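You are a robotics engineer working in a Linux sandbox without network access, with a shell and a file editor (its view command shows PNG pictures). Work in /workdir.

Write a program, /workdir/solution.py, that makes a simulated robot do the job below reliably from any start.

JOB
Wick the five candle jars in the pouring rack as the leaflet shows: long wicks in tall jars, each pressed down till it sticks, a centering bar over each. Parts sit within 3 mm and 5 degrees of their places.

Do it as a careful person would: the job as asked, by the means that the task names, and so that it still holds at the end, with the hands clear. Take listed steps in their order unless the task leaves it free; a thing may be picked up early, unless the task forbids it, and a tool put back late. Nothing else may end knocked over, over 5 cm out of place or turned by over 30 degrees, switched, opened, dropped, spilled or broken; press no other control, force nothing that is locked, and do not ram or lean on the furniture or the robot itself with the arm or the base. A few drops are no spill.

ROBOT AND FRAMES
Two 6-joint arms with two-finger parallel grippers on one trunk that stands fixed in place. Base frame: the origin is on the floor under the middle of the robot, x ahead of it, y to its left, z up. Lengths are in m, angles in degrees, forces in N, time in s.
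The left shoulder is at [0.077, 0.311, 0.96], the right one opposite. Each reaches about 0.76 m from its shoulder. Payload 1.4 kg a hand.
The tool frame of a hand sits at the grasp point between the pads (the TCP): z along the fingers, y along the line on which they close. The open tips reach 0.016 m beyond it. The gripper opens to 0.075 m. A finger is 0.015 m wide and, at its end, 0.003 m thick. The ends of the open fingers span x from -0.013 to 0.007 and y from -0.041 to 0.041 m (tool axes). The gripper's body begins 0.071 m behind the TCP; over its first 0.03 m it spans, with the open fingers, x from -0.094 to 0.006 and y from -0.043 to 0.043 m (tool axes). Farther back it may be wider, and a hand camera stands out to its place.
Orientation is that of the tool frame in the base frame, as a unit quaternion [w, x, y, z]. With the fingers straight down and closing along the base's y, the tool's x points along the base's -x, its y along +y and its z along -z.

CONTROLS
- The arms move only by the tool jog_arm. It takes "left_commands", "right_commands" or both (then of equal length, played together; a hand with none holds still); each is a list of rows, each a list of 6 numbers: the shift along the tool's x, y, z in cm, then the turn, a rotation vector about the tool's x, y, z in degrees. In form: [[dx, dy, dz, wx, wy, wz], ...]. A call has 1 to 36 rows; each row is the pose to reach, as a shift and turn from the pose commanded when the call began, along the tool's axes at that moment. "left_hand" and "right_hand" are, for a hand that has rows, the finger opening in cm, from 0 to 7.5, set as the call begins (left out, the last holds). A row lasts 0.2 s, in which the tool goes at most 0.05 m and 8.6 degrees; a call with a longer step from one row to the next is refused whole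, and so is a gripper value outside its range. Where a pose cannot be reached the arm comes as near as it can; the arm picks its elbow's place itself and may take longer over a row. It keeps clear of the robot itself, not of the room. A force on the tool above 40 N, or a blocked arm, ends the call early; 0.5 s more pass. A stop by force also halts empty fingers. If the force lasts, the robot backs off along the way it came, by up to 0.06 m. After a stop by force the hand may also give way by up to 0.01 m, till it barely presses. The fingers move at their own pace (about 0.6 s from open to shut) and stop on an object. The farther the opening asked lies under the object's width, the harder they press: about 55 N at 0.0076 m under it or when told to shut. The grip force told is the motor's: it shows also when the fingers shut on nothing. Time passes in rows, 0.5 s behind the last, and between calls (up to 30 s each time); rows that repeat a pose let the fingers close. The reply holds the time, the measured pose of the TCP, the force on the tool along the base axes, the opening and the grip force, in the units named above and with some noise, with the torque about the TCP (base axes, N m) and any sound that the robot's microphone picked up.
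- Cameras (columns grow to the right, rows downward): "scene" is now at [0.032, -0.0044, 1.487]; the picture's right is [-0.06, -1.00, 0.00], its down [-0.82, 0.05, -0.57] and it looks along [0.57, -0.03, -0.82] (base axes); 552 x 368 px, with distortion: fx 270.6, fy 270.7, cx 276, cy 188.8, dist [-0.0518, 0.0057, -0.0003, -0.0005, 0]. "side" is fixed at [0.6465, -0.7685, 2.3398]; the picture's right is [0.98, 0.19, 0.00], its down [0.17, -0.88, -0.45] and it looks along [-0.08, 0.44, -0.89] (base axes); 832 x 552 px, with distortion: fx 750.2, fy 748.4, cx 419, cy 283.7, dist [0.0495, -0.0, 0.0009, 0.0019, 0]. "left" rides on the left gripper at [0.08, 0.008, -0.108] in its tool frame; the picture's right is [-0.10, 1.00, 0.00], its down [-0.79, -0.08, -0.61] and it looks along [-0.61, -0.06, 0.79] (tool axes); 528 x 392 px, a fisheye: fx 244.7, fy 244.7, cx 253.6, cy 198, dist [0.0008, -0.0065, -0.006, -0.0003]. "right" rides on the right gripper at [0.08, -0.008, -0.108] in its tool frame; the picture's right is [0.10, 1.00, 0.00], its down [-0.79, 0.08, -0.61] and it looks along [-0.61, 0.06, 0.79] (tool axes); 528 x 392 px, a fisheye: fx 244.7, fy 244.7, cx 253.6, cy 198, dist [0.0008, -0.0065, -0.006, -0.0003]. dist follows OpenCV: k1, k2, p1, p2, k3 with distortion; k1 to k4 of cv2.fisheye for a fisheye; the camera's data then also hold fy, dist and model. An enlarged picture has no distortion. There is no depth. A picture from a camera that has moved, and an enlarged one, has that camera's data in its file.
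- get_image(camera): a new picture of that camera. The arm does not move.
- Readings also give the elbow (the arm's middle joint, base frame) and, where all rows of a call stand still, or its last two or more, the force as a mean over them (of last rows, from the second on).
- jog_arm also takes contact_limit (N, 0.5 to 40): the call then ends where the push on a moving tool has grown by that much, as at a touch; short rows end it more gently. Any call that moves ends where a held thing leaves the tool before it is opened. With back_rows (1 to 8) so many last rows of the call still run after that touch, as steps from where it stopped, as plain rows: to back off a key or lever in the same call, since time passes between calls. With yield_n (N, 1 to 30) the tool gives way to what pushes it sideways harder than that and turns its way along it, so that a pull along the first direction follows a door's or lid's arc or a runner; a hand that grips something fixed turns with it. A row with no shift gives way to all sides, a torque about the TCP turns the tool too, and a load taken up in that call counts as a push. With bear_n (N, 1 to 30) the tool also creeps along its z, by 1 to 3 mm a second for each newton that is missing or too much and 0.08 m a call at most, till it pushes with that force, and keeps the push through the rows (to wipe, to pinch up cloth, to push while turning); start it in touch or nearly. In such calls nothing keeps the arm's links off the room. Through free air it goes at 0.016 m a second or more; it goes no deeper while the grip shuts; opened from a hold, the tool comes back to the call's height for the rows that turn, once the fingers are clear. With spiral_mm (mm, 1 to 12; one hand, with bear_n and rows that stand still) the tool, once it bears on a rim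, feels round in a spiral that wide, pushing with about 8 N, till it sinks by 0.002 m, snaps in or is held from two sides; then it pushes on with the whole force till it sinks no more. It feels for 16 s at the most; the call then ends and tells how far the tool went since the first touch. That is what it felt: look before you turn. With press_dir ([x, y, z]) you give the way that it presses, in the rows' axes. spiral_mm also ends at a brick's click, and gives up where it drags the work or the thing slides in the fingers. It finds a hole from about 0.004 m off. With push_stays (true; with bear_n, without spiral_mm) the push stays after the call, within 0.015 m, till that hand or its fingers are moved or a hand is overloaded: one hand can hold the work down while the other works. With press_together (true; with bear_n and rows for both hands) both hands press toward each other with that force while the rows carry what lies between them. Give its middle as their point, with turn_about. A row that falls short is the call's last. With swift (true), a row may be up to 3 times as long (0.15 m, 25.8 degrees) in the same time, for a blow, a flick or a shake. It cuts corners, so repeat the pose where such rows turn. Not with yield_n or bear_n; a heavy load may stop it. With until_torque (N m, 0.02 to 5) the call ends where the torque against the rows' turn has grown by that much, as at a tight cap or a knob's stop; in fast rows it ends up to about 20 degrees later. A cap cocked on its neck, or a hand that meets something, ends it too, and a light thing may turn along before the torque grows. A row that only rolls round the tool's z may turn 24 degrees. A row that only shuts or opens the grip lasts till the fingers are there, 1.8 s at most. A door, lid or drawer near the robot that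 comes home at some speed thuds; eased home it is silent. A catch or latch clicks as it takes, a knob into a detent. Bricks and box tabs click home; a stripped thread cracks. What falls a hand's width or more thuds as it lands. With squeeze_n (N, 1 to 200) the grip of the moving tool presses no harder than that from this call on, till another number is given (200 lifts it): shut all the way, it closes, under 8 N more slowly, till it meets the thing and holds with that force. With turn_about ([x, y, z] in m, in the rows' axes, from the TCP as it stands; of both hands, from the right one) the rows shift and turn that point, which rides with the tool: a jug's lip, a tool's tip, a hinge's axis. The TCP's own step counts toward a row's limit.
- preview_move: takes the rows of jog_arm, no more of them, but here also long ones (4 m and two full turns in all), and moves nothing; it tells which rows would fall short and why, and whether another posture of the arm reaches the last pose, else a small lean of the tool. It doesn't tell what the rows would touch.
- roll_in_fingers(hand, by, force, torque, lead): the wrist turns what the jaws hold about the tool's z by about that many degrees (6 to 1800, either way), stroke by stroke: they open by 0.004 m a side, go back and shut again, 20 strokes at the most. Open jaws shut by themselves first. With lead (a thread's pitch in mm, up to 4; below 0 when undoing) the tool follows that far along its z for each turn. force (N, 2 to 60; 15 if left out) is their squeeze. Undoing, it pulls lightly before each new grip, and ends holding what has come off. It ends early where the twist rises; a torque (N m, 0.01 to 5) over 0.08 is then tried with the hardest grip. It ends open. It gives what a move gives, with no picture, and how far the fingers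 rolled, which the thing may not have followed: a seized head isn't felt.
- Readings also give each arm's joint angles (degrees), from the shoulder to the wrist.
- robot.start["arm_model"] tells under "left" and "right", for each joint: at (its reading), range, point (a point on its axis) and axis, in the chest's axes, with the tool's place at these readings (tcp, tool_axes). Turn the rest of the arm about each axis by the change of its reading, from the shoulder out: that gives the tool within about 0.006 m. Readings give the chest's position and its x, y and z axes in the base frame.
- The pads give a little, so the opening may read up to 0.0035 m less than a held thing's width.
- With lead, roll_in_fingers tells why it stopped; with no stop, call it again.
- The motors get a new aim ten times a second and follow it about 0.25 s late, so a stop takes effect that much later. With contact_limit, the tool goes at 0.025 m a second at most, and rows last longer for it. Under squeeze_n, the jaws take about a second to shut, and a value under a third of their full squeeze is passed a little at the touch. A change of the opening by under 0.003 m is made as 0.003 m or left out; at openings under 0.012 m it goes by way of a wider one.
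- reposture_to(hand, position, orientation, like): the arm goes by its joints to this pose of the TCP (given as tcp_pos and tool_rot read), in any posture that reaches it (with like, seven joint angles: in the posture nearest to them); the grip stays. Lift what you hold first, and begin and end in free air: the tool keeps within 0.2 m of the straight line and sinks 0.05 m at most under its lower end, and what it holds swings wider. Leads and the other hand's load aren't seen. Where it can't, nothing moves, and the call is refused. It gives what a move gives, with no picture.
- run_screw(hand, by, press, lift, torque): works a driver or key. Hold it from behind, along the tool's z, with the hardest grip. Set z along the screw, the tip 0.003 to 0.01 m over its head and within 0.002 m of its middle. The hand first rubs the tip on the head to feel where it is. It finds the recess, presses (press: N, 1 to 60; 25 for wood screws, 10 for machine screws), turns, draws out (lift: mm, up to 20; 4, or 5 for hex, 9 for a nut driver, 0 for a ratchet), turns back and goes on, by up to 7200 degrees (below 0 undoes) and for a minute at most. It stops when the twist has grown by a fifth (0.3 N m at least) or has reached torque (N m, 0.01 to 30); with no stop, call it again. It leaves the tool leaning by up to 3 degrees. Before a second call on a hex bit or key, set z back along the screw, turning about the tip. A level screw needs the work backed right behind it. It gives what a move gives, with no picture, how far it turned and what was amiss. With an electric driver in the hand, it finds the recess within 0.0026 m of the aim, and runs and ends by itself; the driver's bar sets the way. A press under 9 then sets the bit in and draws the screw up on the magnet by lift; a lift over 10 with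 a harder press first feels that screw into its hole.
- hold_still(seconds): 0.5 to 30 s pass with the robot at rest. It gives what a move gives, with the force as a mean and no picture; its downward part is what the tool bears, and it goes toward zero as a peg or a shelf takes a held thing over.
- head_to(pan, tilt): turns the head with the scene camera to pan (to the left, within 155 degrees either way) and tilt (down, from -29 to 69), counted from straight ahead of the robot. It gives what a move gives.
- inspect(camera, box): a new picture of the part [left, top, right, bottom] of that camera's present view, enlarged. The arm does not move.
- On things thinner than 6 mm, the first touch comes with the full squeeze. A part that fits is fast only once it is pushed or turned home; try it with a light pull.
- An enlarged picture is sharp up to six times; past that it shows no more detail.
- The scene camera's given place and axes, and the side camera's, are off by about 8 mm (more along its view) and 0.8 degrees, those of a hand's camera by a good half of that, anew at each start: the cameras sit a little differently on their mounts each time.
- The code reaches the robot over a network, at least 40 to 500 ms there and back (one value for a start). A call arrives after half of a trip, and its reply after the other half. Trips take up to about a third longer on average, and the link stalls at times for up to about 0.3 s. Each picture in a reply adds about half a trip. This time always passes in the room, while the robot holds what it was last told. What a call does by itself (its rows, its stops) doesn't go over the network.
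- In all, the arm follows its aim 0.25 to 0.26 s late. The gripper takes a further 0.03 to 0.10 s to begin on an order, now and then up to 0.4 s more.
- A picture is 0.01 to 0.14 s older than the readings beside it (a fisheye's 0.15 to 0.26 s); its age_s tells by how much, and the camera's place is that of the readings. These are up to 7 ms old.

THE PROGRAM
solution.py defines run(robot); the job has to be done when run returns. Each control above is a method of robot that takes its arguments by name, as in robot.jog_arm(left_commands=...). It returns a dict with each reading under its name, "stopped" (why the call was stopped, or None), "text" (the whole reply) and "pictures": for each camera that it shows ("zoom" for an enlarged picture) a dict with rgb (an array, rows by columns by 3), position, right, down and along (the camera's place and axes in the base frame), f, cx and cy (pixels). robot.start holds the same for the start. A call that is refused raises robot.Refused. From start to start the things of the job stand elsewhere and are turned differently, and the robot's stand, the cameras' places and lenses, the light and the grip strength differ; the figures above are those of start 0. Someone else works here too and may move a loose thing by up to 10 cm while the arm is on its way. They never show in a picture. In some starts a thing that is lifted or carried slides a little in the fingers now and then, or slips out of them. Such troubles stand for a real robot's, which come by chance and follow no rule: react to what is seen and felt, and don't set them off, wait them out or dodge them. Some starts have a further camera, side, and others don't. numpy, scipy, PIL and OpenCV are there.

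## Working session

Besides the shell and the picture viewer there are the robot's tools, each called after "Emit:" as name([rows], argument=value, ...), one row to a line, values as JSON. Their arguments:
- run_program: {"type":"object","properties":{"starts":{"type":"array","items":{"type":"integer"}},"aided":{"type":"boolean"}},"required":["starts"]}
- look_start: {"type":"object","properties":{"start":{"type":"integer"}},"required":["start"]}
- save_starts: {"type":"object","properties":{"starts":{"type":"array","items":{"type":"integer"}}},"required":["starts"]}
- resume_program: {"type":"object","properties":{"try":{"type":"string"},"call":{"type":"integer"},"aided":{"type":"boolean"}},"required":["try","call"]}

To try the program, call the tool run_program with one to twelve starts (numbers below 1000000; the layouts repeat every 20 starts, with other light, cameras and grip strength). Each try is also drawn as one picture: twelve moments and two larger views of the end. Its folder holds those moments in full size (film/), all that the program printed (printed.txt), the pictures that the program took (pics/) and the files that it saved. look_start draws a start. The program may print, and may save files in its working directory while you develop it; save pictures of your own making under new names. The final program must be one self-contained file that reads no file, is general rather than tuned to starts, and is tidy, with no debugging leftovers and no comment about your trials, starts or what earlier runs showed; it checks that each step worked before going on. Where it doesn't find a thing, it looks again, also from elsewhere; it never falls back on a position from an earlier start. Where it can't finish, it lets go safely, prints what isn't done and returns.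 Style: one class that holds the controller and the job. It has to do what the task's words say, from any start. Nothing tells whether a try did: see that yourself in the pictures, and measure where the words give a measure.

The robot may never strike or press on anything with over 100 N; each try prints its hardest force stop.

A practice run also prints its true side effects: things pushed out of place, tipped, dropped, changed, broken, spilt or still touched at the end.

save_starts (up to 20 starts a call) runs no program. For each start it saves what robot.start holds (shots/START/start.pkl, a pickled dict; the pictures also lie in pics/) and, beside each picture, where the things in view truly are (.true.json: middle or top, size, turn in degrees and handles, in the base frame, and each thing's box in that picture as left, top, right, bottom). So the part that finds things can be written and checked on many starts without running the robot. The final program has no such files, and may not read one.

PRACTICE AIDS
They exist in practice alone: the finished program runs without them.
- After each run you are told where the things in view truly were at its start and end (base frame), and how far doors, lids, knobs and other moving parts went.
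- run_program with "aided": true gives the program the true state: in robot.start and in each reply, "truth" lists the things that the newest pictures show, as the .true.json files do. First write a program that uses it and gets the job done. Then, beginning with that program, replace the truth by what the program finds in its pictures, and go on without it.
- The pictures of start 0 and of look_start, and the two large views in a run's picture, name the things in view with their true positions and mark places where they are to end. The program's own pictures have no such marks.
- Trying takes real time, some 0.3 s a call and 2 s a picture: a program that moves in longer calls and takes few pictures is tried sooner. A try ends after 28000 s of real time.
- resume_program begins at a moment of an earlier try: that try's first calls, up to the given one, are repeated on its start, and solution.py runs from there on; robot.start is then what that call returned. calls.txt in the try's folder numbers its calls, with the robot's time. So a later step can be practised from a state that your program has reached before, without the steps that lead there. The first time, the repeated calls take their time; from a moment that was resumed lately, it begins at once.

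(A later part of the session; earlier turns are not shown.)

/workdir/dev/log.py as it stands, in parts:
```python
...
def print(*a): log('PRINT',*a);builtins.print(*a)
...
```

Emit:
run_program(starts=[1720,1743,1766,1789,1812,1835,1858,1861,1884,1907,1930,1953])

```text
start 1720: the program ran to its end; ended at 1433 s after 903 calls; force stops 0; side effects: none; picture: runs/027_start1720/film.png
truly, at the start (base frame, m): pouring rack middle [0.555, -0.067, 0.76], turned -111.0 degrees; short candle jar middle [0.535, 0.378, 0.763], turned -144.0 degrees; centering bar middle [0.591, -0.361, 0.757], turned 127.0 degrees; tall candle jar middle [0.68, 0.295, 0.779], turned -68.0 degrees; centering bar middle [0.361, -0.279, 0.756], turned 24.0 degrees; short candle jar middle [0.456, 0.196, 0.774], turned -131.0 degrees; centering bar middle [0.472, -0.382, 0.757], turned 162.0 degrees; tall candle jar middle [0.305, 0.158, 0.779], turned 50.0 degrees; centering bar middle [0.352, -0.355, 0.756], turned 142.0 degrees; short candle jar middle [0.568, 0.291, 0.774], turned -165.0 degrees; centering bar middle [0.339, 0.077, 0.756], turned -110.0 degrees; short wick middle [0.405, 0.12, 0.787], turned -90.0 degrees; long wick middle [0.405, -0.045, 0.796], turned -90.0 degrees; short wick middle [0.405, 0.065, 0.787], turned -90.0 degrees; long wick middle [0.405, -0.1, 0.796], turned -90.0 degrees; short wick middle [0.405, 0.01, 0.787], turned -90.0 degrees
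truly, at the end (base frame, m): pouring rack middle [0.555, -0.067, 0.76], turned -111.0 degrees; short candle jar middle [0.61, 0.079, 0.783], turned -149.0 degrees; centering bar middle [0.554, -0.066, 0.808], turned 159.0 degrees; tall candle jar middle [0.582, 0.006, 0.792], turned -149.0 degrees; centering bar middle [0.527, -0.139, 0.826], turned -22.0 degrees; short candle jar middle [0.498, -0.213, 0.782], turned 151.0 degrees; centering bar middle [0.499, -0.213, 0.808], turned -21.0 degrees; tall candle jar middle [0.526, -0.139, 0.791], turned -91.0 degrees; centering bar middle [0.583, 0.007, 0.826], turned 158.0 degrees; short candle jar middle [0.554, -0.067, 0.782], turned 167.0 degrees; centering bar middle [0.61, 0.079, 0.808], turned -21.0 degrees; short wick middle [0.61, 0.079, 0.801], turned -3.0 degrees; long wick middle [0.582, 0.006, 0.81], turned -5.0 degrees; short wick middle [0.554, -0.067, 0.801], turned -174.0 degrees; long wick middle [0.526, -0.139, 0.809], turned -100.0 degrees; short wick middle [0.498, -0.213, 0.8], turned -97.0 degrees
the short jar is in place at ring 1
the short jar is in place at ring 3
the short jar is in place at ring 5
the tall jar is in place at ring 2
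the tall jar is in place at ring 4
the short wick is in place at ring 1
the short wick is in place at ring 3
the short wick is in place at ring 5
the tall wick is in place at ring 2
the tall wick is in place at ring 4
the bar is in place at ring 1
the bar is in place at ring 3
the bar is in place at ring 5
the bar is in place at ring 2
the bar is in place at ring 4
All five jars are wicked and have their bars.

start 1743: the program ran to its end; ended at 1600 s after 909 calls; force stops 0; side effects: none; picture: runs/027_start1743/film.png
truly, at the start (base frame, m): pouring rack middle [0.534, 0.04, 0.761], turned 85.0 degrees; short candle jar middle [0.556, 0.496, 0.763], turned 56.0 degrees; centering bar middle [0.415, -0.176, 0.757], turned -47.0 degrees; tall candle jar middle [0.567, 0.416, 0.784], turned 178.0 degrees; centering bar middle [0.297, -0.24, 0.756], turned 123.0 degrees; short candle jar middle [0.286, 0.217, 0.774], turned -152.0 degrees; centering bar middle [0.41, -0.281, 0.757], turned -151.0 degrees; tall candle jar middle [0.406, 0.316, 0.783], turned -127.0 degrees; centering bar middle [0.519, -0.236, 0.757], turned 113.0 degrees; short candle jar middle [0.331, 0.475, 0.763], turned 25.0 degrees; centering bar middle [0.324, -0.131, 0.756], turned 48.0 degrees; short wick middle [0.355, 0.22, 0.787], turned -90.0 degrees; long wick middle [0.355, 0.055, 0.796], turned -90.0 degrees; short wick middle [0.355, 0.165, 0.787], turned -90.0 degrees; long wick middle [0.355, 0.0, 0.796], turned -90.0 degrees; short wick middle [0.355, 0.11, 0.787], turned -90.0 degrees
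truly, at the end (base frame, m): pouring rack middle [0.534, 0.039, 0.761], turned 85.0 degrees; short candle jar middle [0.547, 0.194, 0.783], turned 157.0 degrees; centering bar middle [0.534, 0.039, 0.808], turned -5.0 degrees; tall candle jar middle [0.54, 0.117, 0.792], turned 0.0 degrees; centering bar middle [0.546, 0.194, 0.808], turned 175.0 degrees; short candle jar middle [0.519, -0.116, 0.782], turned -108.0 degrees; centering bar middle [0.539, 0.118, 0.826], turned -5.0 degrees; tall candle jar middle [0.527, -0.039, 0.792], turned -137.0 degrees; centering bar middle [0.527, -0.038, 0.826], turned 175.0 degrees; short candle jar middle [0.533, 0.039, 0.783], turned -172.0 degrees; centering bar middle [0.52, -0.115, 0.808], turned 175.0 degrees; short wick middle [0.533, 0.039, 0.801], turned 146.0 degrees; long wick middle [0.54, 0.117, 0.81], turned 25.0 degrees; short wick middle [0.547, 0.194, 0.801], turned 28.0 degrees; long wick middle [0.527, -0.039, 0.81], turned 5.0 degrees; short wick middle [0.519, -0.116, 0.801], turned -121.0 degrees
the short jar is in place at ring 1
the short jar is in place at ring 3
the short jar is in place at ring 5
the tall jar is in place at ring 2
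the tall jar is in place at ring 4
the short wick is in place at ring 1
the short wick is in place at ring 3
the short wick is in place at ring 5
the tall wick is in place at ring 2
the tall wick is in place at ring 4
the bar is in place at ring 1
the bar is in place at ring 3
the bar is in place at ring 5
the bar is in place at ring 2
the bar is in place at ring 4
All five jars are wicked and have their bars.

start 1766: the program ran to its end; ended at 1516 s after 991 calls; force stops 0; side effects: none; picture: runs/027_start1766/film.png
truly, at the start (base frame, m): pouring rack middle [0.607, 0.022, 0.761], turned -91.0 degrees; short candle jar middle [0.631, 0.421, 0.77], turned -68.0 degrees; centering bar middle [0.504, -0.333, 0.757], turned 176.0 degrees; tall candle jar middle [0.477, 0.31, 0.783], turned 47.0 degrees; centering bar middle [0.618, -0.315, 0.757], turned -61.0 degrees; short candle jar middle [0.59, 0.265, 0.775], turned -90.0 degrees; centering bar middle [0.542, -0.255, 0.757], turned 85.0 degrees; tall candle jar middle [0.344, 0.233, 0.783], turned 64.0 degrees; centering bar middle [0.428, -0.231, 0.756], turned -113.0 degrees; short candle jar middle [0.413, 0.439, 0.763], turned 7.0 degrees; centering bar middle [0.342, -0.211, 0.756], turned 60.0 degrees; short wick middle [0.405, 0.17, 0.787], turned -90.0 degrees; long wick middle [0.405, 0.005, 0.796], turned -90.0 degrees; short wick middle [0.405, 0.115, 0.787], turned -90.0 degrees; long wick middle [0.405, -0.05, 0.796], turned -90.0 degrees; short wick middle [0.405, 0.06, 0.787], turned -90.0 degrees
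truly, at the end (base frame, m): pouring rack middle [0.608, 0.021, 0.761], turned -91.0 degrees; short candle jar middle [0.608, 0.022, 0.783], turned -145.0 degrees; centering bar middle [0.611, 0.178, 0.808], turned 179.0 degrees; tall candle jar middle [0.609, 0.1, 0.792], turned -3.0 degrees; centering bar middle [0.608, -0.056, 0.826], turned 0.0 degrees; short candle jar middle [0.605, -0.134, 0.783], turned 96.0 degrees; centering bar middle [0.608, 0.023, 0.808], turned -1.0 degrees; tall candle jar middle [0.607, -0.057, 0.792], turned 45.0 degrees; centering bar middle [0.604, -0.134, 0.808], turned 180.0 degrees; short candle jar middle [0.611, 0.178, 0.783], turned -20.0 degrees; centering bar middle [0.61, 0.1, 0.826], turned 179.0 degrees; short wick middle [0.611, 0.178, 0.801], turned -179.0 degrees; long wick middle [0.609, 0.1, 0.81], turned 26.0 degrees; short wick middle [0.607, 0.022, 0.801], turned -12.0 degrees; long wick middle [0.607, -0.057, 0.81], turned -27.0 degrees; short wick middle [0.605, -0.134, 0.801], turned -139.0 degrees
the short jar is in place at ring 1
the short jar is in place at ring 3
the short jar is in place at ring 5
the tall jar is in place at ring 2
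the tall jar is in place at ring 4
the short wick is in place at ring 1
the short wick is in place at ring 3
the short wick is in place at ring 5
the tall wick is in place at ring 2
the tall wick is in place at ring 4
the bar is in place at ring 1
the bar is in place at ring 3
the bar is in place at ring 5
the bar is in place at ring 2
the bar is in place at ring 4
All five jars are wicked and have their bars.

start 1789: the program ran to its end; ended at 1520 s after 850 calls; force stops 0; side effects: none; picture: runs/027_start1789/film.png
truly, at the start (base frame, m): pouring rack middle [0.445, 0.02, 0.76], turned -90.0 degrees; short candle jar middle [0.46, 0.329, 0.774], turned 87.0 degrees; centering bar middle [0.534, -0.254, 0.757], turned 21.0 degrees; tall candle jar middle [0.379, 0.316, 0.783], turned -7.0 degrees; centering bar middle [0.441, -0.277, 0.757], turned -166.0 degrees; short candle jar middle [0.529, 0.183, 0.775], turned -77.0 degrees; centering bar middle [0.325, -0.264, 0.756], turned -96.0 degrees; tall candle jar middle [0.237, 0.047, 0.783], turned 153.0 degrees; centering bar middle [0.27, -0.291, 0.756], turned -87.0 degrees; short candle jar middle [0.429, 0.423, 0.769], turned 158.0 degrees; centering bar middle [0.282, -0.194, 0.756], turned -19.0 degrees; short wick middle [0.305, 0.17, 0.787], turned -90.0 degrees; long wick middle [0.305, 0.005, 0.796], turned -90.0 degrees; short wick middle [0.305, 0.115, 0.787], turned -90.0 degrees; long wick middle [0.305, -0.05, 0.796], turned -90.0 degrees; short wick middle [0.305, 0.06, 0.787], turned -90.0 degrees
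truly, at the end (base frame, m): pouring rack middle [0.445, 0.02, 0.76], turned -90.0 degrees; short candle jar middle [0.444, 0.02, 0.782], turned -123.0 degrees; centering bar middle [0.445, 0.099, 0.826], turned 0.0 degrees; tall candle jar middle [0.444, -0.058, 0.791], turned -20.0 degrees; centering bar middle [0.445, -0.135, 0.808], turned 180.0 degrees; short candle jar middle [0.445, 0.176, 0.782], turned -95.0 degrees; centering bar middle [0.444, 0.175, 0.808], turned -180.0 degrees; tall candle jar middle [0.445, 0.098, 0.791], turned -176.0 degrees; centering bar middle [0.445, -0.057, 0.826], turned 0.0 degrees; short candle jar middle [0.445, -0.136, 0.782], turned 37.0 degrees; centering bar middle [0.444, 0.02, 0.808], turned 0.0 degrees; short wick middle [0.445, 0.176, 0.8], turned -80.0 degrees; long wick middle [0.444, -0.058, 0.809], turned 95.0 degrees; short wick middle [0.444, 0.02, 0.8], turned 49.0 degrees; long wick middle [0.445, 0.098, 0.809], turned 110.0 degrees; short wick middle [0.445, -0.136, 0.8], turned -86.0 degrees
the short jar is in place at ring 1
the short jar is in place at ring 3
the short jar is in place at ring 5
the tall jar is in place at ring 2
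the tall jar is in place at ring 4
the short wick is in place at ring 1
the short wick is in place at ring 3
the short wick is in place at ring 5
the tall wick is in place at ring 2
the tall wick is in place at ring 4
the bar is in place at ring 1
the bar is in place at ring 3
the bar is not where it was
the bar is in place at ring 5
the bar is in place at ring 2
the bar is in place at ring 4
All five jars are wicked and have their bars.

start 1812: the program ran to its end; ended at 1653 s after 853 calls; force stops 0; side effects: none; picture: runs/027_start1812/film.png
truly, at the start (base frame, m): pouring rack middle [0.507, -0.017, 0.761], turned 92.0 degrees; short candle jar middle [0.418, 0.426, 0.768], turned 107.0 degrees; centering bar middle [0.47, -0.284, 0.757], turned -100.0 degrees; tall candle jar middle [0.52, 0.441, 0.773], turned -48.0 degrees; centering bar middle [0.382, -0.323, 0.757], turned -109.0 degrees; short candle jar middle [0.21, 0.298, 0.771], turned 18.0 degrees; centering bar middle [0.353, -0.24, 0.757], turned -63.0 degrees; tall candle jar middle [0.323, 0.277, 0.783], turned 101.0 degrees; centering bar middle [0.282, -0.292, 0.756], turned -122.0 degrees; short candle jar middle [0.479, 0.32, 0.775], turned -88.0 degrees; centering bar middle [0.409, 0.111, 0.757], turned -149.0 degrees; short wick middle [0.305, 0.17, 0.787], turned -90.0 degrees; long wick middle [0.305, 0.005, 0.796], turned -90.0 degrees; short wick middle [0.305, 0.115, 0.787], turned -90.0 degrees; long wick middle [0.305, -0.05, 0.796], turned -90.0 degrees; short wick middle [0.305, 0.06, 0.787], turned -90.0 degrees
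truly, at the end (base frame, m): pouring rack middle [0.507, -0.017, 0.761], turned 92.0 degrees; short candle jar middle [0.512, -0.174, 0.783], turned -27.0 degrees; centering bar middle [0.512, -0.173, 0.808], turned -178.0 degrees; tall candle jar middle [0.505, 0.061, 0.792], turned -80.0 degrees; centering bar middle [0.505, 0.062, 0.826], turned -179.0 degrees; short candle jar middle [0.503, 0.139, 0.783], turned 124.0 degrees; centering bar middle [0.509, -0.095, 0.826], turned -179.0 degrees; tall candle jar middle [0.509, -0.095, 0.792], turned 109.0 degrees; centering bar middle [0.506, -0.017, 0.808], turned -179.0 degrees; short candle jar middle [0.507, -0.017, 0.783], turned -125.0 degrees; centering bar middle [0.502, 0.139, 0.808], turned -177.0 degrees; short wick middle [0.503, 0.139, 0.801], turned 135.0 degrees; long wick middle [0.509, -0.095, 0.81], turned 58.0 degrees; short wick middle [0.507, -0.017, 0.801], turned 107.0 degrees; long wick middle [0.505, 0.061, 0.81], turned -27.0 degrees; short wick middle [0.511, -0.174, 0.801], turned -107.0 degrees
the short jar is in place at ring 1
the short jar is in place at ring 3
the left hand doesn't get to its place
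the short jar is in place at ring 5
the tall jar is in place at ring 2
the tall jar is in place at ring 4
the short wick is in place at ring 1
the short wick is in place at ring 3
the short wick is in place at ring 5
the tall wick is in place at ring 2
the tall wick is in place at ring 4
the bar is in place at ring 1
the bar is in place at ring 3
the bar is in place at ring 5
the bar is in place at ring 2
the bar is in place at ring 4
All five jars are wicked and have their bars.

start 1835: the program ran to its end; ended at 1609 s after 882 calls; force stops 0; side effects: none; picture: runs/027_start1835/film.png
truly, at the start (base frame, m): pouring rack middle [0.445, -0.08, 0.76], turned -90.0 degrees; short candle jar middle [0.302, 0.229, 0.774], turned 90.0 degrees; centering bar middle [0.328, -0.432, 0.756], turned 3.0 degrees; tall candle jar middle [0.399, 0.354, 0.772], turned 21.0 degrees; centering bar middle [0.283, -0.333, 0.756], turned -122.0 degrees; short candle jar middle [0.529, 0.028, 0.775], turned -20.0 degrees; centering bar middle [0.406, -0.405, 0.757], turned -123.0 degrees; tall candle jar middle [0.362, 0.163, 0.783], turned 79.0 degrees; centering bar middle [0.53, -0.426, 0.757], turned -124.0 degrees; short candle jar middle [0.283, 0.354, 0.763], turned -161.0 degrees; centering bar middle [0.24, -0.138, 0.756], turned -77.0 degrees; short wick middle [0.305, 0.07, 0.787], turned -90.0 degrees; long wick middle [0.305, -0.095, 0.796], turned -90.0 degrees; short wick middle [0.305, 0.015, 0.787], turned -90.0 degrees; long wick middle [0.305, -0.15, 0.796], turned -90.0 degrees; short wick middle [0.305, -0.04, 0.787], turned -90.0 degrees
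truly, at the end (base frame, m): pouring rack middle [0.446, -0.08, 0.76], turned -90.0 degrees; short candle jar middle [0.446, 0.076, 0.782], turned 79.0 degrees; centering bar middle [0.446, 0.077, 0.808], turned 180.0 degrees; tall candle jar middle [0.446, -0.002, 0.791], turned -19.0 degrees; centering bar middle [0.445, -0.236, 0.808], turned 0.0 degrees; short candle jar middle [0.445, -0.237, 0.782], turned 81.0 degrees; centering bar middle [0.445, -0.079, 0.808], turned 0.0 degrees; tall candle jar middle [0.445, -0.158, 0.791], turned 89.0 degrees; centering bar middle [0.447, -0.001, 0.826], turned -180.0 degrees; short candle jar middle [0.445, -0.08, 0.782], turned -90.0 degrees; centering bar middle [0.445, -0.159, 0.826], turned 180.0 degrees; short wick middle [0.446, 0.076, 0.8], turned -80.0 degrees; long wick middle [0.445, -0.158, 0.809], turned -20.0 degrees; short wick middle [0.445, -0.237, 0.8], turned 168.0 degrees; long wick middle [0.446, -0.002, 0.809], turned 12.0 degrees; short wick middle [0.445, -0.08, 0.8], turned 167.0 degrees
the short jar is in place at ring 1
the short jar is in place at ring 3
the short jar is in place at ring 5
the tall jar is in place at ring 2
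the tall jar is in place at ring 4
the short wick is in place at ring 1
the short wick is in place at ring 3
the short wick is in place at ring 5
the tall wick is in place at ring 2
the tall wick is in place at ring 4
the bar is in place at ring 1
the bar is in place at ring 3
the bar is in place at ring 5
the bar is in place at ring 2
the bar is in place at ring 4
All five jars are wicked and have their bars.

start 1858: the program ran to its end; ended at 1905 s after 986 calls; force stops 0; side effects: none; picture: runs/027_start1858/film.png
truly, at the start (base frame, m): pouring rack middle [0.545, -0.08, 0.76], turned -90.0 degrees; short candle jar middle [0.679, 0.265, 0.77], turned -85.0 degrees; centering bar middle [0.351, -0.385, 0.756], turned 127.0 degrees; tall candle jar middle [0.362, 0.285, 0.783], turned -93.0 degrees; centering bar middle [0.557, -0.33, 0.757], turned 103.0 degrees; short candle jar middle [0.328, 0.154, 0.774], turned -126.0 degrees; centering bar middle [0.545, -0.405, 0.757], turned 38.0 degrees; tall candle jar middle [0.431, 0.174, 0.783], turned -90.0 degrees; centering bar middle [0.427, -0.417, 0.756], turned -62.0 degrees; short candle jar middle [0.444, 0.352, 0.763], turned -73.0 degrees; centering bar middle [0.317, -0.306, 0.752], turned -121.0 degrees; short wick middle [0.405, 0.07, 0.787], turned -90.0 degrees; long wick middle [0.405, -0.095, 0.796], turned -90.0 degrees; short wick middle [0.405, 0.015, 0.787], turned -90.0 degrees; long wick middle [0.405, -0.15, 0.796], turned -90.0 degrees; short wick middle [0.405, -0.04, 0.787], turned -90.0 degrees
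truly, at the end (base frame, m): pouring rack middle [0.546, -0.08, 0.76], turned -90.0 degrees; short candle jar middle [0.546, 0.076, 0.782], turned -110.0 degrees; centering bar middle [0.546, -0.001, 0.826], turned 0.0 degrees; tall candle jar middle [0.545, -0.002, 0.791], turned 132.0 degrees; centering bar middle [0.544, -0.157, 0.826], turned 180.0 degrees; short candle jar middle [0.545, -0.236, 0.782], turned -171.0 degrees; centering bar middle [0.544, -0.235, 0.808], turned -1.0 degrees; tall candle jar middle [0.545, -0.158, 0.791], turned 171.0 degrees; centering bar middle [0.545, 0.075, 0.808], turned -180.0 degrees; short candle jar middle [0.546, -0.081, 0.782], turned -83.0 degrees; centering bar middle [0.546, -0.08, 0.808], turned 180.0 degrees; short wick middle [0.546, 0.076, 0.8], turned 11.0 degrees; long wick middle [0.545, -0.002, 0.809], turned -15.0 degrees; short wick middle [0.546, -0.081, 0.8], turned -132.0 degrees; long wick middle [0.545, -0.158, 0.809], turned 55.0 degrees; short wick middle [0.544, -0.236, 0.8], turned -85.0 degrees
the short jar is in place at ring 1
the short jar is in place at ring 3
the short jar is not where it was
the short jar is in place at ring 5
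the tall jar is in place at ring 2
the tall jar is in place at ring 4
the short wick is in place at ring 1
the short wick is in place at ring 3
the short wick is in place at ring 5
the tall wick is in place at ring 2
the tall wick is in place at ring 4
the bar is in place at ring 1
the bar is in place at ring 3
the bar is in place at ring 5
the bar is in place at ring 2
the bar is in place at ring 4
All five jars are wicked and have their bars.

start 1861: the program ran to its end; ended at 1579 s after 910 calls; force stops 0; side effects: none; picture: runs/027_start1861/film.png
truly, at the start (base frame, m): pouring rack middle [0.545, -0.08, 0.76], turned -90.0 degrees; short candle jar middle [0.617, 0.286, 0.775], turned -36.0 degrees; centering bar middle [0.622, -0.356, 0.757], turned -56.0 degrees; tall candle jar middle [0.524, 0.351, 0.772], turned 29.0 degrees; centering bar middle [0.513, -0.324, 0.757], turned 37.0 degrees; short candle jar middle [0.484, 0.172, 0.774], turned 36.0 degrees; centering bar middle [0.462, -0.399, 0.757], turned 13.0 degrees; tall candle jar middle [0.364, 0.179, 0.783], turned -84.0 degrees; centering bar middle [0.366, -0.357, 0.756], turned -14.0 degrees; short candle jar middle [0.426, 0.331, 0.763], turned 20.0 degrees; centering bar middle [0.369, -0.207, 0.756], turned 146.0 degrees; short wick middle [0.405, 0.07, 0.787], turned -90.0 degrees; long wick middle [0.405, -0.095, 0.796], turned -90.0 degrees; short wick middle [0.405, 0.015, 0.787], turned -90.0 degrees; long wick middle [0.405, -0.15, 0.796], turned -90.0 degrees; short wick middle [0.405, -0.04, 0.787], turned -90.0 degrees
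truly, at the end (base frame, m): pouring rack middle [0.546, -0.081, 0.76], turned -90.0 degrees; short candle jar middle [0.545, 0.075, 0.782], turned -26.0 degrees; centering bar middle [0.545, -0.158, 0.826], turned 0.0 degrees; tall candle jar middle [0.545, -0.003, 0.791], turned -7.0 degrees; centering bar middle [0.545, -0.081, 0.808], turned 0.0 degrees; short candle jar middle [0.545, -0.237, 0.782], turned -16.0 degrees; centering bar middle [0.545, -0.238, 0.808], turned -3.0 degrees; tall candle jar middle [0.546, -0.159, 0.791], turned -98.0 degrees; centering bar middle [0.546, -0.002, 0.826], turned 0.0 degrees; short candle jar middle [0.545, -0.081, 0.782], turned 45.0 degrees; centering bar middle [0.546, 0.076, 0.808], turned 180.0 degrees; short wick middle [0.545, 0.075, 0.8], turned 1.0 degrees; long wick middle [0.546, -0.159, 0.809], turned -64.0 degrees; short wick middle [0.545, -0.081, 0.8], turned 42.0 degrees; long wick middle [0.545, -0.003, 0.809], turned 11.0 degrees; short wick middle [0.545, -0.237, 0.8], turned 50.0 degrees
the short jar is in place at ring 1
the short jar is in place at ring 3
the short jar is in place at ring 5
the tall jar is in place at ring 2
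the tall jar is in place at ring 4
the short wick is in place at ring 1
the short wick is in place at ring 3
the short wick is in place at ring 5
the tall wick is in place at ring 2
the tall wick is in place at ring 4
the bar is in place at ring 1
the bar is in place at ring 3
the bar is in place at ring 5
the bar is in place at ring 2
the bar is in place at ring 4
All five jars are wicked and have their bars.

start 1884: the program ran to its end; ended at 1485 s after 916 calls; force stops 0; side effects: none; picture: runs/027_start1884/film.png
truly, at the start (base frame, m): pouring rack middle [0.495, 0.07, 0.76], turned -90.0 degrees; short candle jar middle [0.586, 0.467, 0.77], turned 34.0 degrees; centering bar middle [0.497, -0.259, 0.757], turned -18.0 degrees; tall candle jar middle [0.256, 0.424, 0.779], turned -128.0 degrees; centering bar middle [0.493, -0.184, 0.757], turned -115.0 degrees; short candle jar middle [0.511, 0.348, 0.774], turned -91.0 degrees; centering bar middle [0.414, -0.256, 0.757], turned -172.0 degrees; tall candle jar middle [0.286, 0.202, 0.783], turned -10.0 degrees; centering bar middle [0.361, -0.176, 0.756], turned -84.0 degrees; short candle jar middle [0.371, 0.435, 0.774], turned 6.0 degrees; centering bar middle [0.27, 0.071, 0.752], turned 115.0 degrees; short wick middle [0.355, 0.22, 0.787], turned -90.0 degrees; long wick middle [0.355, 0.055, 0.796], turned -90.0 degrees; short wick middle [0.355, 0.165, 0.787], turned -90.0 degrees; long wick middle [0.355, 0.0, 0.796], turned -90.0 degrees; short wick middle [0.355, 0.11, 0.787], turned -90.0 degrees
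truly, at the end (base frame, m): pouring rack middle [0.495, 0.07, 0.76], turned -90.0 degrees; short candle jar middle [0.495, 0.226, 0.782], turned -25.0 degrees; centering bar middle [0.495, 0.148, 0.826], turned 180.0 degrees; tall candle jar middle [0.495, -0.008, 0.791], turned -56.0 degrees; centering bar middle [0.494, 0.227, 0.808], turned -180.0 degrees; short candle jar middle [0.494, 0.07, 0.782], turned 28.0 degrees; centering bar middle [0.495, -0.007, 0.826], turned 180.0 degrees; tall candle jar middle [0.494, 0.148, 0.791], turned 158.0 degrees; centering bar middle [0.496, -0.087, 0.808], turned -180.0 degrees; short candle jar middle [0.495, -0.086, 0.782], turned -14.0 degrees; centering bar middle [0.494, 0.07, 0.808], turned -179.0 degrees; short wick middle [0.495, 0.226, 0.8], turned 96.0 degrees; long wick middle [0.494, 0.148, 0.809], turned 99.0 degrees; short wick middle [0.494, 0.07, 0.8], turned 34.0 degrees; long wick middle [0.495, -0.008, 0.809], turned 12.0 degrees; short wick middle [0.495, -0.086, 0.8], turned 20.0 degrees
the short jar is in place at ring 1
the short jar is in place at ring 3
the short jar is in place at ring 5
the tall jar is in place at ring 2
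the tall jar is not where it was
the tall jar is in place at ring 4
the short wick is in place at ring 1
the short wick is in place at ring 3
the short wick is in place at ring 5
the tall wick is in place at ring 2
the tall wick is in place at ring 4
the bar is in place at ring 1
the bar is in place at ring 3
the bar is in place at ring 5
the bar is in place at ring 2
the bar is in place at ring 4
All five jars are wicked and have their bars.

start 1907: the program ran to its end; ended at 1596 s after 1027 calls; force stops 0; side effects: none; picture: runs/027_start1907/film.png
truly, at the start (base frame, m): pouring rack middle [0.574, -0.112, 0.761], turned 101.0 degrees; short candle jar middle [0.642, 0.281, 0.775], turned 95.0 degrees; centering bar middle [0.538, -0.378, 0.757], turned 12.0 degrees; tall candle jar middle [0.551, 0.32, 0.778], turned -30.0 degrees; centering bar middle [0.347, -0.342, 0.756], turned -176.0 degrees; short candle jar middle [0.517, 0.184, 0.774], turned -157.0 degrees; centering bar middle [0.529, -0.434, 0.757], turned -139.0 degrees; tall candle jar middle [0.421, 0.151, 0.783], turned 176.0 degrees; centering bar middle [0.458, -0.372, 0.757], turned -26.0 degrees; short candle jar middle [0.339, 0.258, 0.774], turned 26.0 degrees; centering bar middle [0.289, 0.054, 0.746], turned 96.0 degrees; short wick middle [0.405, 0.07, 0.787], turned -90.0 degrees; long wick middle [0.405, -0.095, 0.796], turned -90.0 degrees; short wick middle [0.405, 0.015, 0.787], turned -90.0 degrees; long wick middle [0.405, -0.15, 0.796], turned -90.0 degrees; short wick middle [0.405, -0.04, 0.787], turned -90.0 degrees
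truly, at the end (base frame, m): pouring rack middle [0.575, -0.112, 0.761], turned 101.0 degrees; short candle jar middle [0.545, 0.041, 0.782], turned 130.0 degrees; centering bar middle [0.545, 0.042, 0.808], turned 12.0 degrees; tall candle jar middle [0.56, -0.035, 0.791], turned -153.0 degrees; centering bar middle [0.605, -0.264, 0.808], turned -169.0 degrees; short candle jar middle [0.575, -0.112, 0.782], turned -119.0 degrees; centering bar middle [0.591, -0.188, 0.826], turned -169.0 degrees; tall candle jar middle [0.591, -0.188, 0.792], turned 140.0 degrees; centering bar middle [0.575, -0.112, 0.808], turned 12.0 degrees; short candle jar middle [0.605, -0.265, 0.783], turned -18.0 degrees; centering bar middle [0.56, -0.036, 0.826], turned 11.0 degrees; short wick middle [0.575, -0.112, 0.801], turned -169.0 degrees; long wick middle [0.56, -0.035, 0.81], turned -14.0 degrees; short wick middle [0.605, -0.265, 0.801], turned 120.0 degrees; long wick middle [0.591, -0.188, 0.81], turned -4.0 degrees; short wick middle [0.545, 0.041, 0.8], turned -8.0 degrees
the short jar is in place at ring 1
the short jar is in place at ring 3
the short jar is in place at ring 5
the tall jar is in place at ring 2
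the tall jar is in place at ring 4
the short wick is in place at ring 1
the short wick is in place at ring 3
the short wick is in place at ring 5
the tall wick is in place at ring 2
the tall wick is in place at ring 4
the bar is in place at ring 1
the bar is in place at ring 3
the bar is in place at ring 5
the bar is in place at ring 2
the bar is in place at ring 4
All five jars are wicked and have their bars.

start 1930: the program ran to its end; ended at 1671 s after 891 calls; force stops 0; side effects: none; picture: runs/027_start1930/film.png
truly, at the start (base frame, m): pouring rack middle [0.445, -0.03, 0.76], turned -90.0 degrees; short candle jar middle [0.52, 0.273, 0.775], turned -4.0 degrees; centering bar middle [0.509, -0.351, 0.757], turned 116.0 degrees; tall candle jar middle [0.454, 0.374, 0.778], turned 43.0 degrees; centering bar middle [0.46, -0.268, 0.757], turned -135.0 degrees; short candle jar middle [0.208, 0.188, 0.77], turned -103.0 degrees; centering bar middle [0.37, -0.32, 0.757], turned -90.0 degrees; tall candle jar middle [0.247, 0.068, 0.783], turned 81.0 degrees; centering bar middle [0.263, -0.326, 0.756], turned -163.0 degrees; short candle jar middle [0.236, 0.347, 0.774], turned -15.0 degrees; centering bar middle [0.378, 0.12, 0.757], turned 79.0 degrees; short wick middle [0.305, 0.12, 0.787], turned -90.0 degrees; long wick middle [0.305, -0.045, 0.796], turned -90.0 degrees; short wick middle [0.305, 0.065, 0.787], turned -90.0 degrees; long wick middle [0.305, -0.1, 0.796], turned -90.0 degrees; short wick middle [0.305, 0.01, 0.787], turned -90.0 degrees
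truly, at the end (base frame, m): pouring rack middle [0.445, -0.03, 0.76], turned -90.0 degrees; short candle jar middle [0.444, -0.186, 0.782], turned -22.0 degrees; centering bar middle [0.446, 0.127, 0.808], turned 179.0 degrees; tall candle jar middle [0.444, -0.108, 0.791], turned -92.0 degrees; centering bar middle [0.446, 0.048, 0.826], turned 180.0 degrees; short candle jar middle [0.446, 0.126, 0.782], turned -35.0 degrees; centering bar middle [0.444, -0.186, 0.808], turned 180.0 degrees; tall candle jar middle [0.445, 0.047, 0.791], turned 139.0 degrees; centering bar middle [0.444, -0.107, 0.826], turned 180.0 degrees; short candle jar middle [0.444, -0.031, 0.782], turned -95.0 degrees; centering bar middle [0.444, -0.03, 0.808], turned 0.0 degrees; short wick middle [0.446, 0.126, 0.8], turned -20.0 degrees; long wick middle [0.445, 0.047, 0.809], turned -64.0 degrees; short wick middle [0.444, -0.186, 0.8], turned 169.0 degrees; long wick middle [0.444, -0.108, 0.809], turned -139.0 degrees; short wick middle [0.444, -0.031, 0.8], turned 32.0 degrees
the short jar is in place at ring 1
the short jar is in place at ring 3
the short jar is in place at ring 5
the tall jar is in place at ring 2
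the tall jar is in place at ring 4
the short wick is in place at ring 1
the short wick is in place at ring 3
the short wick is in place at ring 5
the tall wick is in place at ring 2
the tall wick is in place at ring 4
the bar is in place at ring 1
the bar is in place at ring 3
the bar is in place at ring 5
the bar is not where it was
the bar is in place at ring 2
the bar is in place at ring 4
All five jars are wicked and have their bars.

start 1953: the program ran to its end; ended at 1597 s after 953 calls; force stops 0; side effects: none; picture: runs/027_start1953/film.png
truly, at the start (base frame, m): pouring rack middle [0.445, 0.02, 0.76], turned -90.0 degrees; short candle jar middle [0.395, 0.391, 0.774], turned 93.0 degrees; centering bar middle [0.483, -0.255, 0.757], turned -99.0 degrees; tall candle jar middle [0.283, 0.449, 0.772], turned -91.0 degrees; centering bar middle [0.381, -0.322, 0.757], turned 20.0 degrees; short candle jar middle [0.415, 0.284, 0.774], turned -25.0 degrees; centering bar middle [0.373, -0.223, 0.757], turned 146.0 degrees; tall candle jar middle [0.239, 0.136, 0.783], turned 87.0 degrees; centering bar middle [0.292, -0.331, 0.756], turned 23.0 degrees; short candle jar middle [0.503, 0.426, 0.769], turned 88.0 degrees; centering bar middle [0.22, -0.27, 0.753], turned -66.0 degrees; short wick middle [0.305, 0.17, 0.787], turned -90.0 degrees; long wick middle [0.305, 0.005, 0.796], turned -90.0 degrees; short wick middle [0.305, 0.115, 0.787], turned -90.0 degrees; long wick middle [0.305, -0.05, 0.796], turned -90.0 degrees; short wick middle [0.305, 0.06, 0.787], turned -90.0 degrees
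truly, at the end (base frame, m): pouring rack middle [0.445, 0.02, 0.76], turned -90.0 degrees; short candle jar middle [0.445, 0.177, 0.782], turned 5.0 degrees; centering bar middle [0.443, 0.021, 0.808], turned 0.0 degrees; tall candle jar middle [0.444, -0.058, 0.791], turned 154.0 degrees; centering bar middle [0.444, 0.177, 0.808], turned 0.0 degrees; short candle jar middle [0.444, 0.02, 0.782], turned -32.0 degrees; centering bar middle [0.445, -0.135, 0.808], turned 180.0 degrees; tall candle jar middle [0.445, 0.098, 0.791], turned -6.0 degrees; centering bar middle [0.443, -0.058, 0.826], turned -180.0 degrees; short candle jar middle [0.445, -0.136, 0.782], turned 75.0 degrees; centering bar middle [0.445, 0.099, 0.826], turned 179.0 degrees; short wick middle [0.444, 0.02, 0.8], turned -20.0 degrees; long wick middle [0.445, 0.098, 0.809], turned -80.0 degrees; short wick middle [0.445, 0.177, 0.8], turned -57.0 degrees; long wick middle [0.444, -0.058, 0.809], turned -56.0 degrees; short wick middle [0.445, -0.136, 0.8], turned -155.0 degrees
the short jar can't be put down as it is held
the short jar is in place at ring 1
the short jar slipped out of the left hand
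the short jar is not where it was
the short jar is in place at ring 3
the short jar is in place at ring 5
the tall jar is in place at ring 2
the tall jar is in place at ring 4
the short wick is in place at ring 1
the short wick is in place at ring 3
the short wick is in place at ring 5
the tall wick is in place at ring 2
the tall wick is in place at ring 4
the bar is in place at ring 1
the bar is in place at ring 3
the bar is in place at ring 5
the bar is in place at ring 2
the bar is in place at ring 4
All five jars are wicked and have their bars.
```

```bash
cd /workdir; ls runs/027_start1953 runs/027_start1953/film | head -40; cat > /tmp/end.py <<'E'
import numpy as np
# rack x,y,turn ; jars ; wicks ; bars (x,y,z,turn) as told at the end of each try
D={
1720:((.555,-.067,-111),'S.61,.079,.783 T.582,.006,.792 S.498,-.213,.782 T.526,-.139,.791 S.554,-.067,.782','S.61,.079,.801 T.582,.006,.81 S.554,-.067,.801 T.526,-.139,.809 S.498,-.213,.8','.554,-.066,.808,159 .527,-.139,.826,-22 .499,-.213,.808,-21 .583,.007,.826,158 .61,.079,.808,-21'),
1743:((.534,.039,85),'S.547,.194,.783 T.54,.117,.792 S.519,-.116,.782 T.527,-.039,.792 S.533,.039,.783','S.533,.039,.801 T.54,.117,.81 S.547,.194,.801 T.527,-.039,.81 S.519,-.116,.801','.534,.039,.808,-5 .546,.194,.808,175 .539,.118,.826,-5 .527,-.038,.826,175 .52,-.115,.808,175'),
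1766:((.608,.021,-91),'S.608,.022,.783 T.609,.1,.792 S.605,-.134,.783 T.607,-.057,.792 S.611,.178,.783','S.611,.178,.801 T.609,.1,.81 S.607,.022,.801 T.607,-.057,.81 S.605,-.134,.801','.611,.178,.808,179 .608,-.056,.826,0 .608,.023,.808,-1 .604,-.134,.808,180 .61,.1,.826,179'),
1789:((.445,.02,-90),'S.444,.02,.782 T.444,-.058,.791 S.445,.176,.782 T.445,.098,.791 S.445,-.136,.782','S.445,.176,.8 T.444,-.058,.809 S.444,.02,.8 T.445,.098,.809 S.445,-.136,.8','.445,.099,.826,0 .445,-.135,.808,180 .444,.175,.808,-180 .445,-.057,.826,0 .444,.02,.808,0'),
1812:((.507,-.017,92),'S.512,-.174,.783 T.505,.061,.792 S.503,.139,.783 T.509,-.095,.792 S.507,-.017,.783','S.503,.139,.801 T.509,-.095,.81 S.507,-.017,.801 T.505,.061,.81 S.511,-.174,.801','.512,-.173,.808,-178 .505,.062,.826,-179 .509,-.095,.826,-179 .506,-.017,.808,-179 .502,.139,.808,-177'),
1835:((.446,-.08,-90),'S.446,.076,.782 T.446,-.002,.791 S.445,-.237,.782 T.445,-.158,.791 S.445,-.08,.782','S.446,.076,.8 T.445,-.158,.809 S.445,-.237,.8 T.446,-.002,.809 S.445,-.08,.8','.446,.077,.808,180 .445,-.236,.808,0 .445,-.079,.808,0 .447,-.001,.826,-180 .445,-.159,.826,180'),
1858:((.546,-.08,-90),'S.546,.076,.782 T.545,-.002,.791 S.545,-.236,.782 T.545,-.158,.791 S.546,-.081,.782','S.546,.076,.8 T.545,-.002,.809 S.546,-.081,.8 T.545,-.158,.809 S.544,-.236,.8','.546,-.001,.826,0 .544,-.157,.826,180 .544,-.235,.808,-1 .545,.075,.808,-180 .546,-.08,.808,180'),
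1861:((.546,-.081,-90),'S.545,.075,.782 T.545,-.003,.791 S.545,-.237,.782 T.546,-.159,.791 S.545,-.081,.782','S.545,.075,.8 T.546,-.159,.809 S.545,-.081,.8 T.545,-.003,.809 S.545,-.237,.8','.545,-.158,.826,0 .545,-.081,.808,0 .545,-.238,.808,-3 .546,-.002,.826,0 .546,.076,.808,180'),
1884:((.495,.07,-90),'S.495,.226,.782 T.495,-.008,.791 S.494,.07,.782 T.494,.148,.791 S.495,-.086,.782','S.495,.226,.8 T.494,.148,.809 S.494,.07,.8 T.495,-.008,.809 S.495,-.086,.8','.495,.148,.826,180 .494,.227,.808,-180 .495,-.007,.826,180 .496,-.087,.808,-180 .494,.07,.808,-179'),
1907:((.575,-.112,101),'S.545,.041,.782 T.56,-.035,.791 S.575,-.112,.782 T.591,-.188,.792 S.605,-.265,.783','S.575,-.112,.801 T.56,-.035,.81 S.605,-.265,.801 T.591,-.188,.81 S.545,.041,.8','.545,.042,.808,12 .605,-.264,.808,-169 .591,-.188,.826,-169 .575,-.112,.808,12 .56,-.036,.826,11'),
1930:((.445,-.03,-90),'S.444,-.186,.782 T.444,-.108,.791 S.446,.126,.782 T.445,.047,.791 S.444,-.031,.782','S.446,.126,.8 T.445,.047,.809 S.444,-.186,.8 T.444,-.108,.809 S.444,-.031,.8','.446,.127,.808,179 .446,.048,.826,180 .444,-.186,.808,180 .444,-.107,.826,180 .444,-.03,.808,0'),
1953:((.445,.02,-90),'S.445,.177,.782 T.444,-.058,.791 S.444,.02,.782 T.445,.098,.791 S.445,-.136,.782','S.444,.02,.8 T.445,.098,.809 S.445,.177,.8 T.444,-.058,.809 S.445,-.136,.8','.443,.021,.808,0 .444,.177,.808,0 .445,-.135,.808,180 .443,-.058,.826,-180 .445,.099,.826,179')}
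Z={'j':(.7825,.7915),'w':(.8005,.8095),'b':(.808,.826)}
for s,(r,J,W,B) in D.items():
    a=np.radians(r[2]);seats=np.array(r[:2])+np.outer(np.arange(-2,3)*.078,[np.cos(a),np.sin(a)]);worst={};ang=0;ok=True
    for k,txt in zip('jwb',(J,W,B)):
        used=set();worst[k]=0
        for t in txt.split():
            v=np.array([float(x) for x in t.lstrip('ST').split(',')]);i=np.linalg.norm(seats-v[:2],axis=1).argmin();used.add(i)
            worst[k]=max(worst[k],np.linalg.norm(np.r_[seats[i],Z[k][i%2]]-v[:3])*1e3)
            if k!='b':ok&=t[0]=='ST'[i%2]
            else:ang=max(ang,abs((v[3]-r[2])%180-90))
        ok&=len(used)==5
    print(s,'order',ok,{k:round(float(x),1) for k,x in worst.items()},'bar turn',ang)
E
python /tmp/end.py
```

```text
runs/027_start1953:
calls.txt
film
film.png
pics
printed.txt
solution.py

runs/027_start1953/film:
00_0s.png
01_41s.png
02_82s.png
03_144s.png
04_265s.png
05_369s.png
06_498s.png
07_717s.png
08_980s.png
09_1204s.png
10_1414s.png
11_1597s.png
1720 order True {'j': 1.4, 'w': 1.4, 'b': 1.4} bar turn 1.0
1743 order True {'j': 1.5, 'w': 1.5, 'b': 2.2} bar turn 0
1766 order True {'j': 1.2, 'w': 1.5, 'b': 2.0} bar turn 1.0
1789 order True {'j': 1.1, 'w': 1.1, 'b': 1.4} bar turn 0
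1812 order True {'j': 1.5, 'w': 1.9, 'b': 1.3} bar turn 1.0
1835 order True {'j': 1.5, 'w': 1.5, 'b': 1.4} bar turn 0
1858 order True {'j': 1.1, 'w': 2.1, 'b': 2.2} bar turn 1.0
1861 order True {'j': 1.1, 'w': 1.1, 'b': 1.4} bar turn 3.0
1884 order True {'j': 1.1, 'w': 1.1, 'b': 1.4} bar turn 1.0
1907 order True {'j': 1.3, 'w': 1.3, 'b': 1.3} bar turn 1.0
1930 order True {'j': 1.5, 'w': 1.5, 'b': 1.4} bar turn 1.0
1953 order True {'j': 1.1, 'w': 1.1, 'b': 2.2} bar turn 1.0
```

View /workdir/runs/027_start1953/film.png

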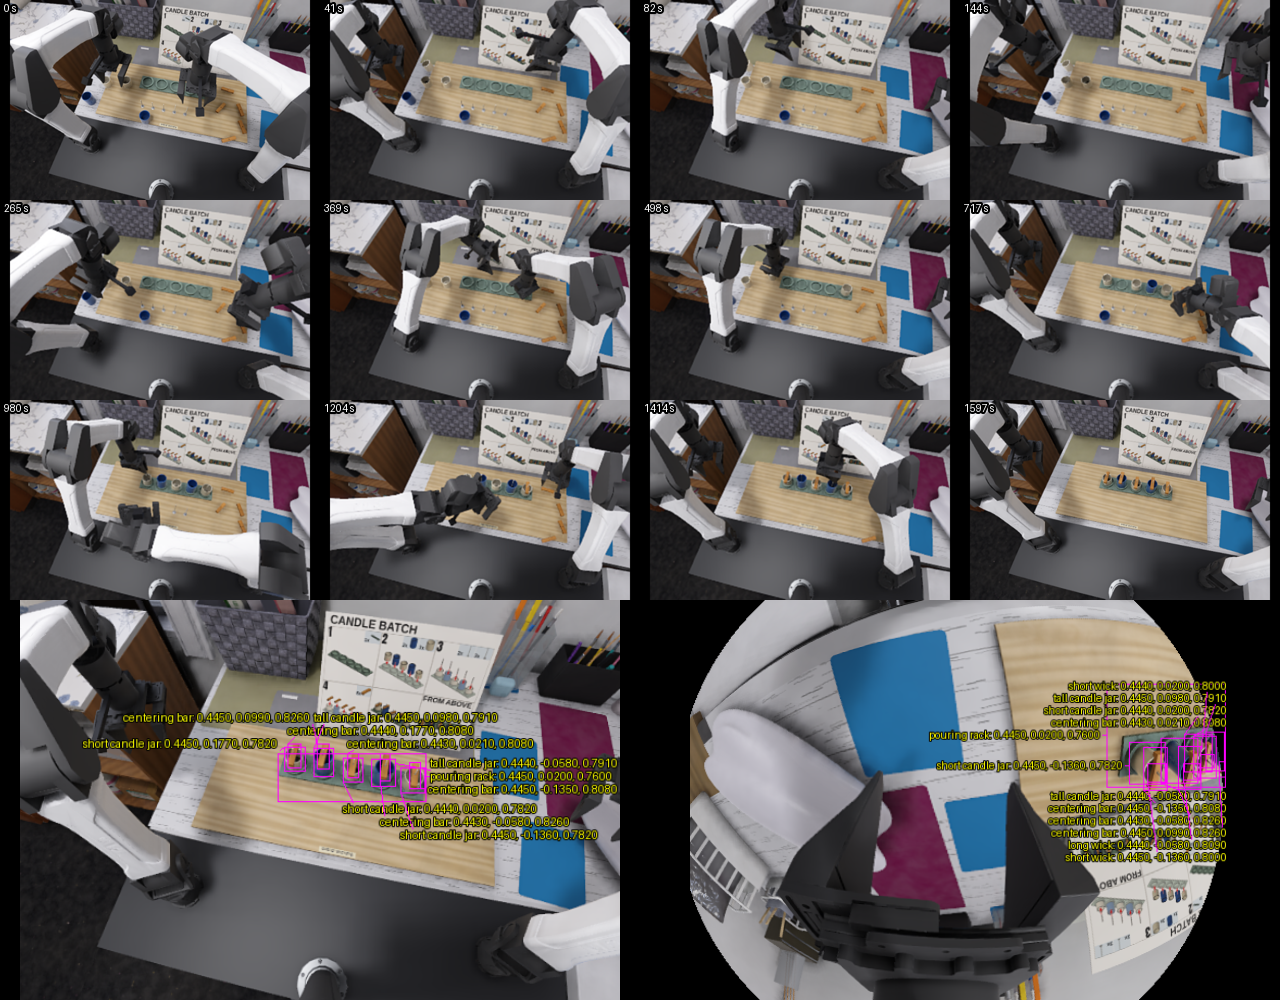

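```bash
cd /workdir; head -5 runs/027_start1953/calls.txt | cut -c1-250; for r in runs/027_*; do echo -n "$r $(grep -ci snap $r/calls.txt); "; done; cmp solution.py runs/027_start1953/solution.py && echo same; df -h /workdir | tail -1
```

```text
1 1.1 s jog_arm
2 1.5 s inspect
3 2.8 s jog_arm
4 3.2 s inspect
5 4.2 s jog_arm
runs/027_start1720 0; runs/027_start1743 0; runs/027_start1766 0; runs/027_start1789 0; runs/027_start1812 0; runs/027_start1835 0; runs/027_start1858 0; runs/027_start1861 0; runs/027_start1884 0; runs/027_start1907 0; runs/027_start1930 0; runs/027_start1953 0; same
/dev/vda        252G   25G   57G  31% /
```

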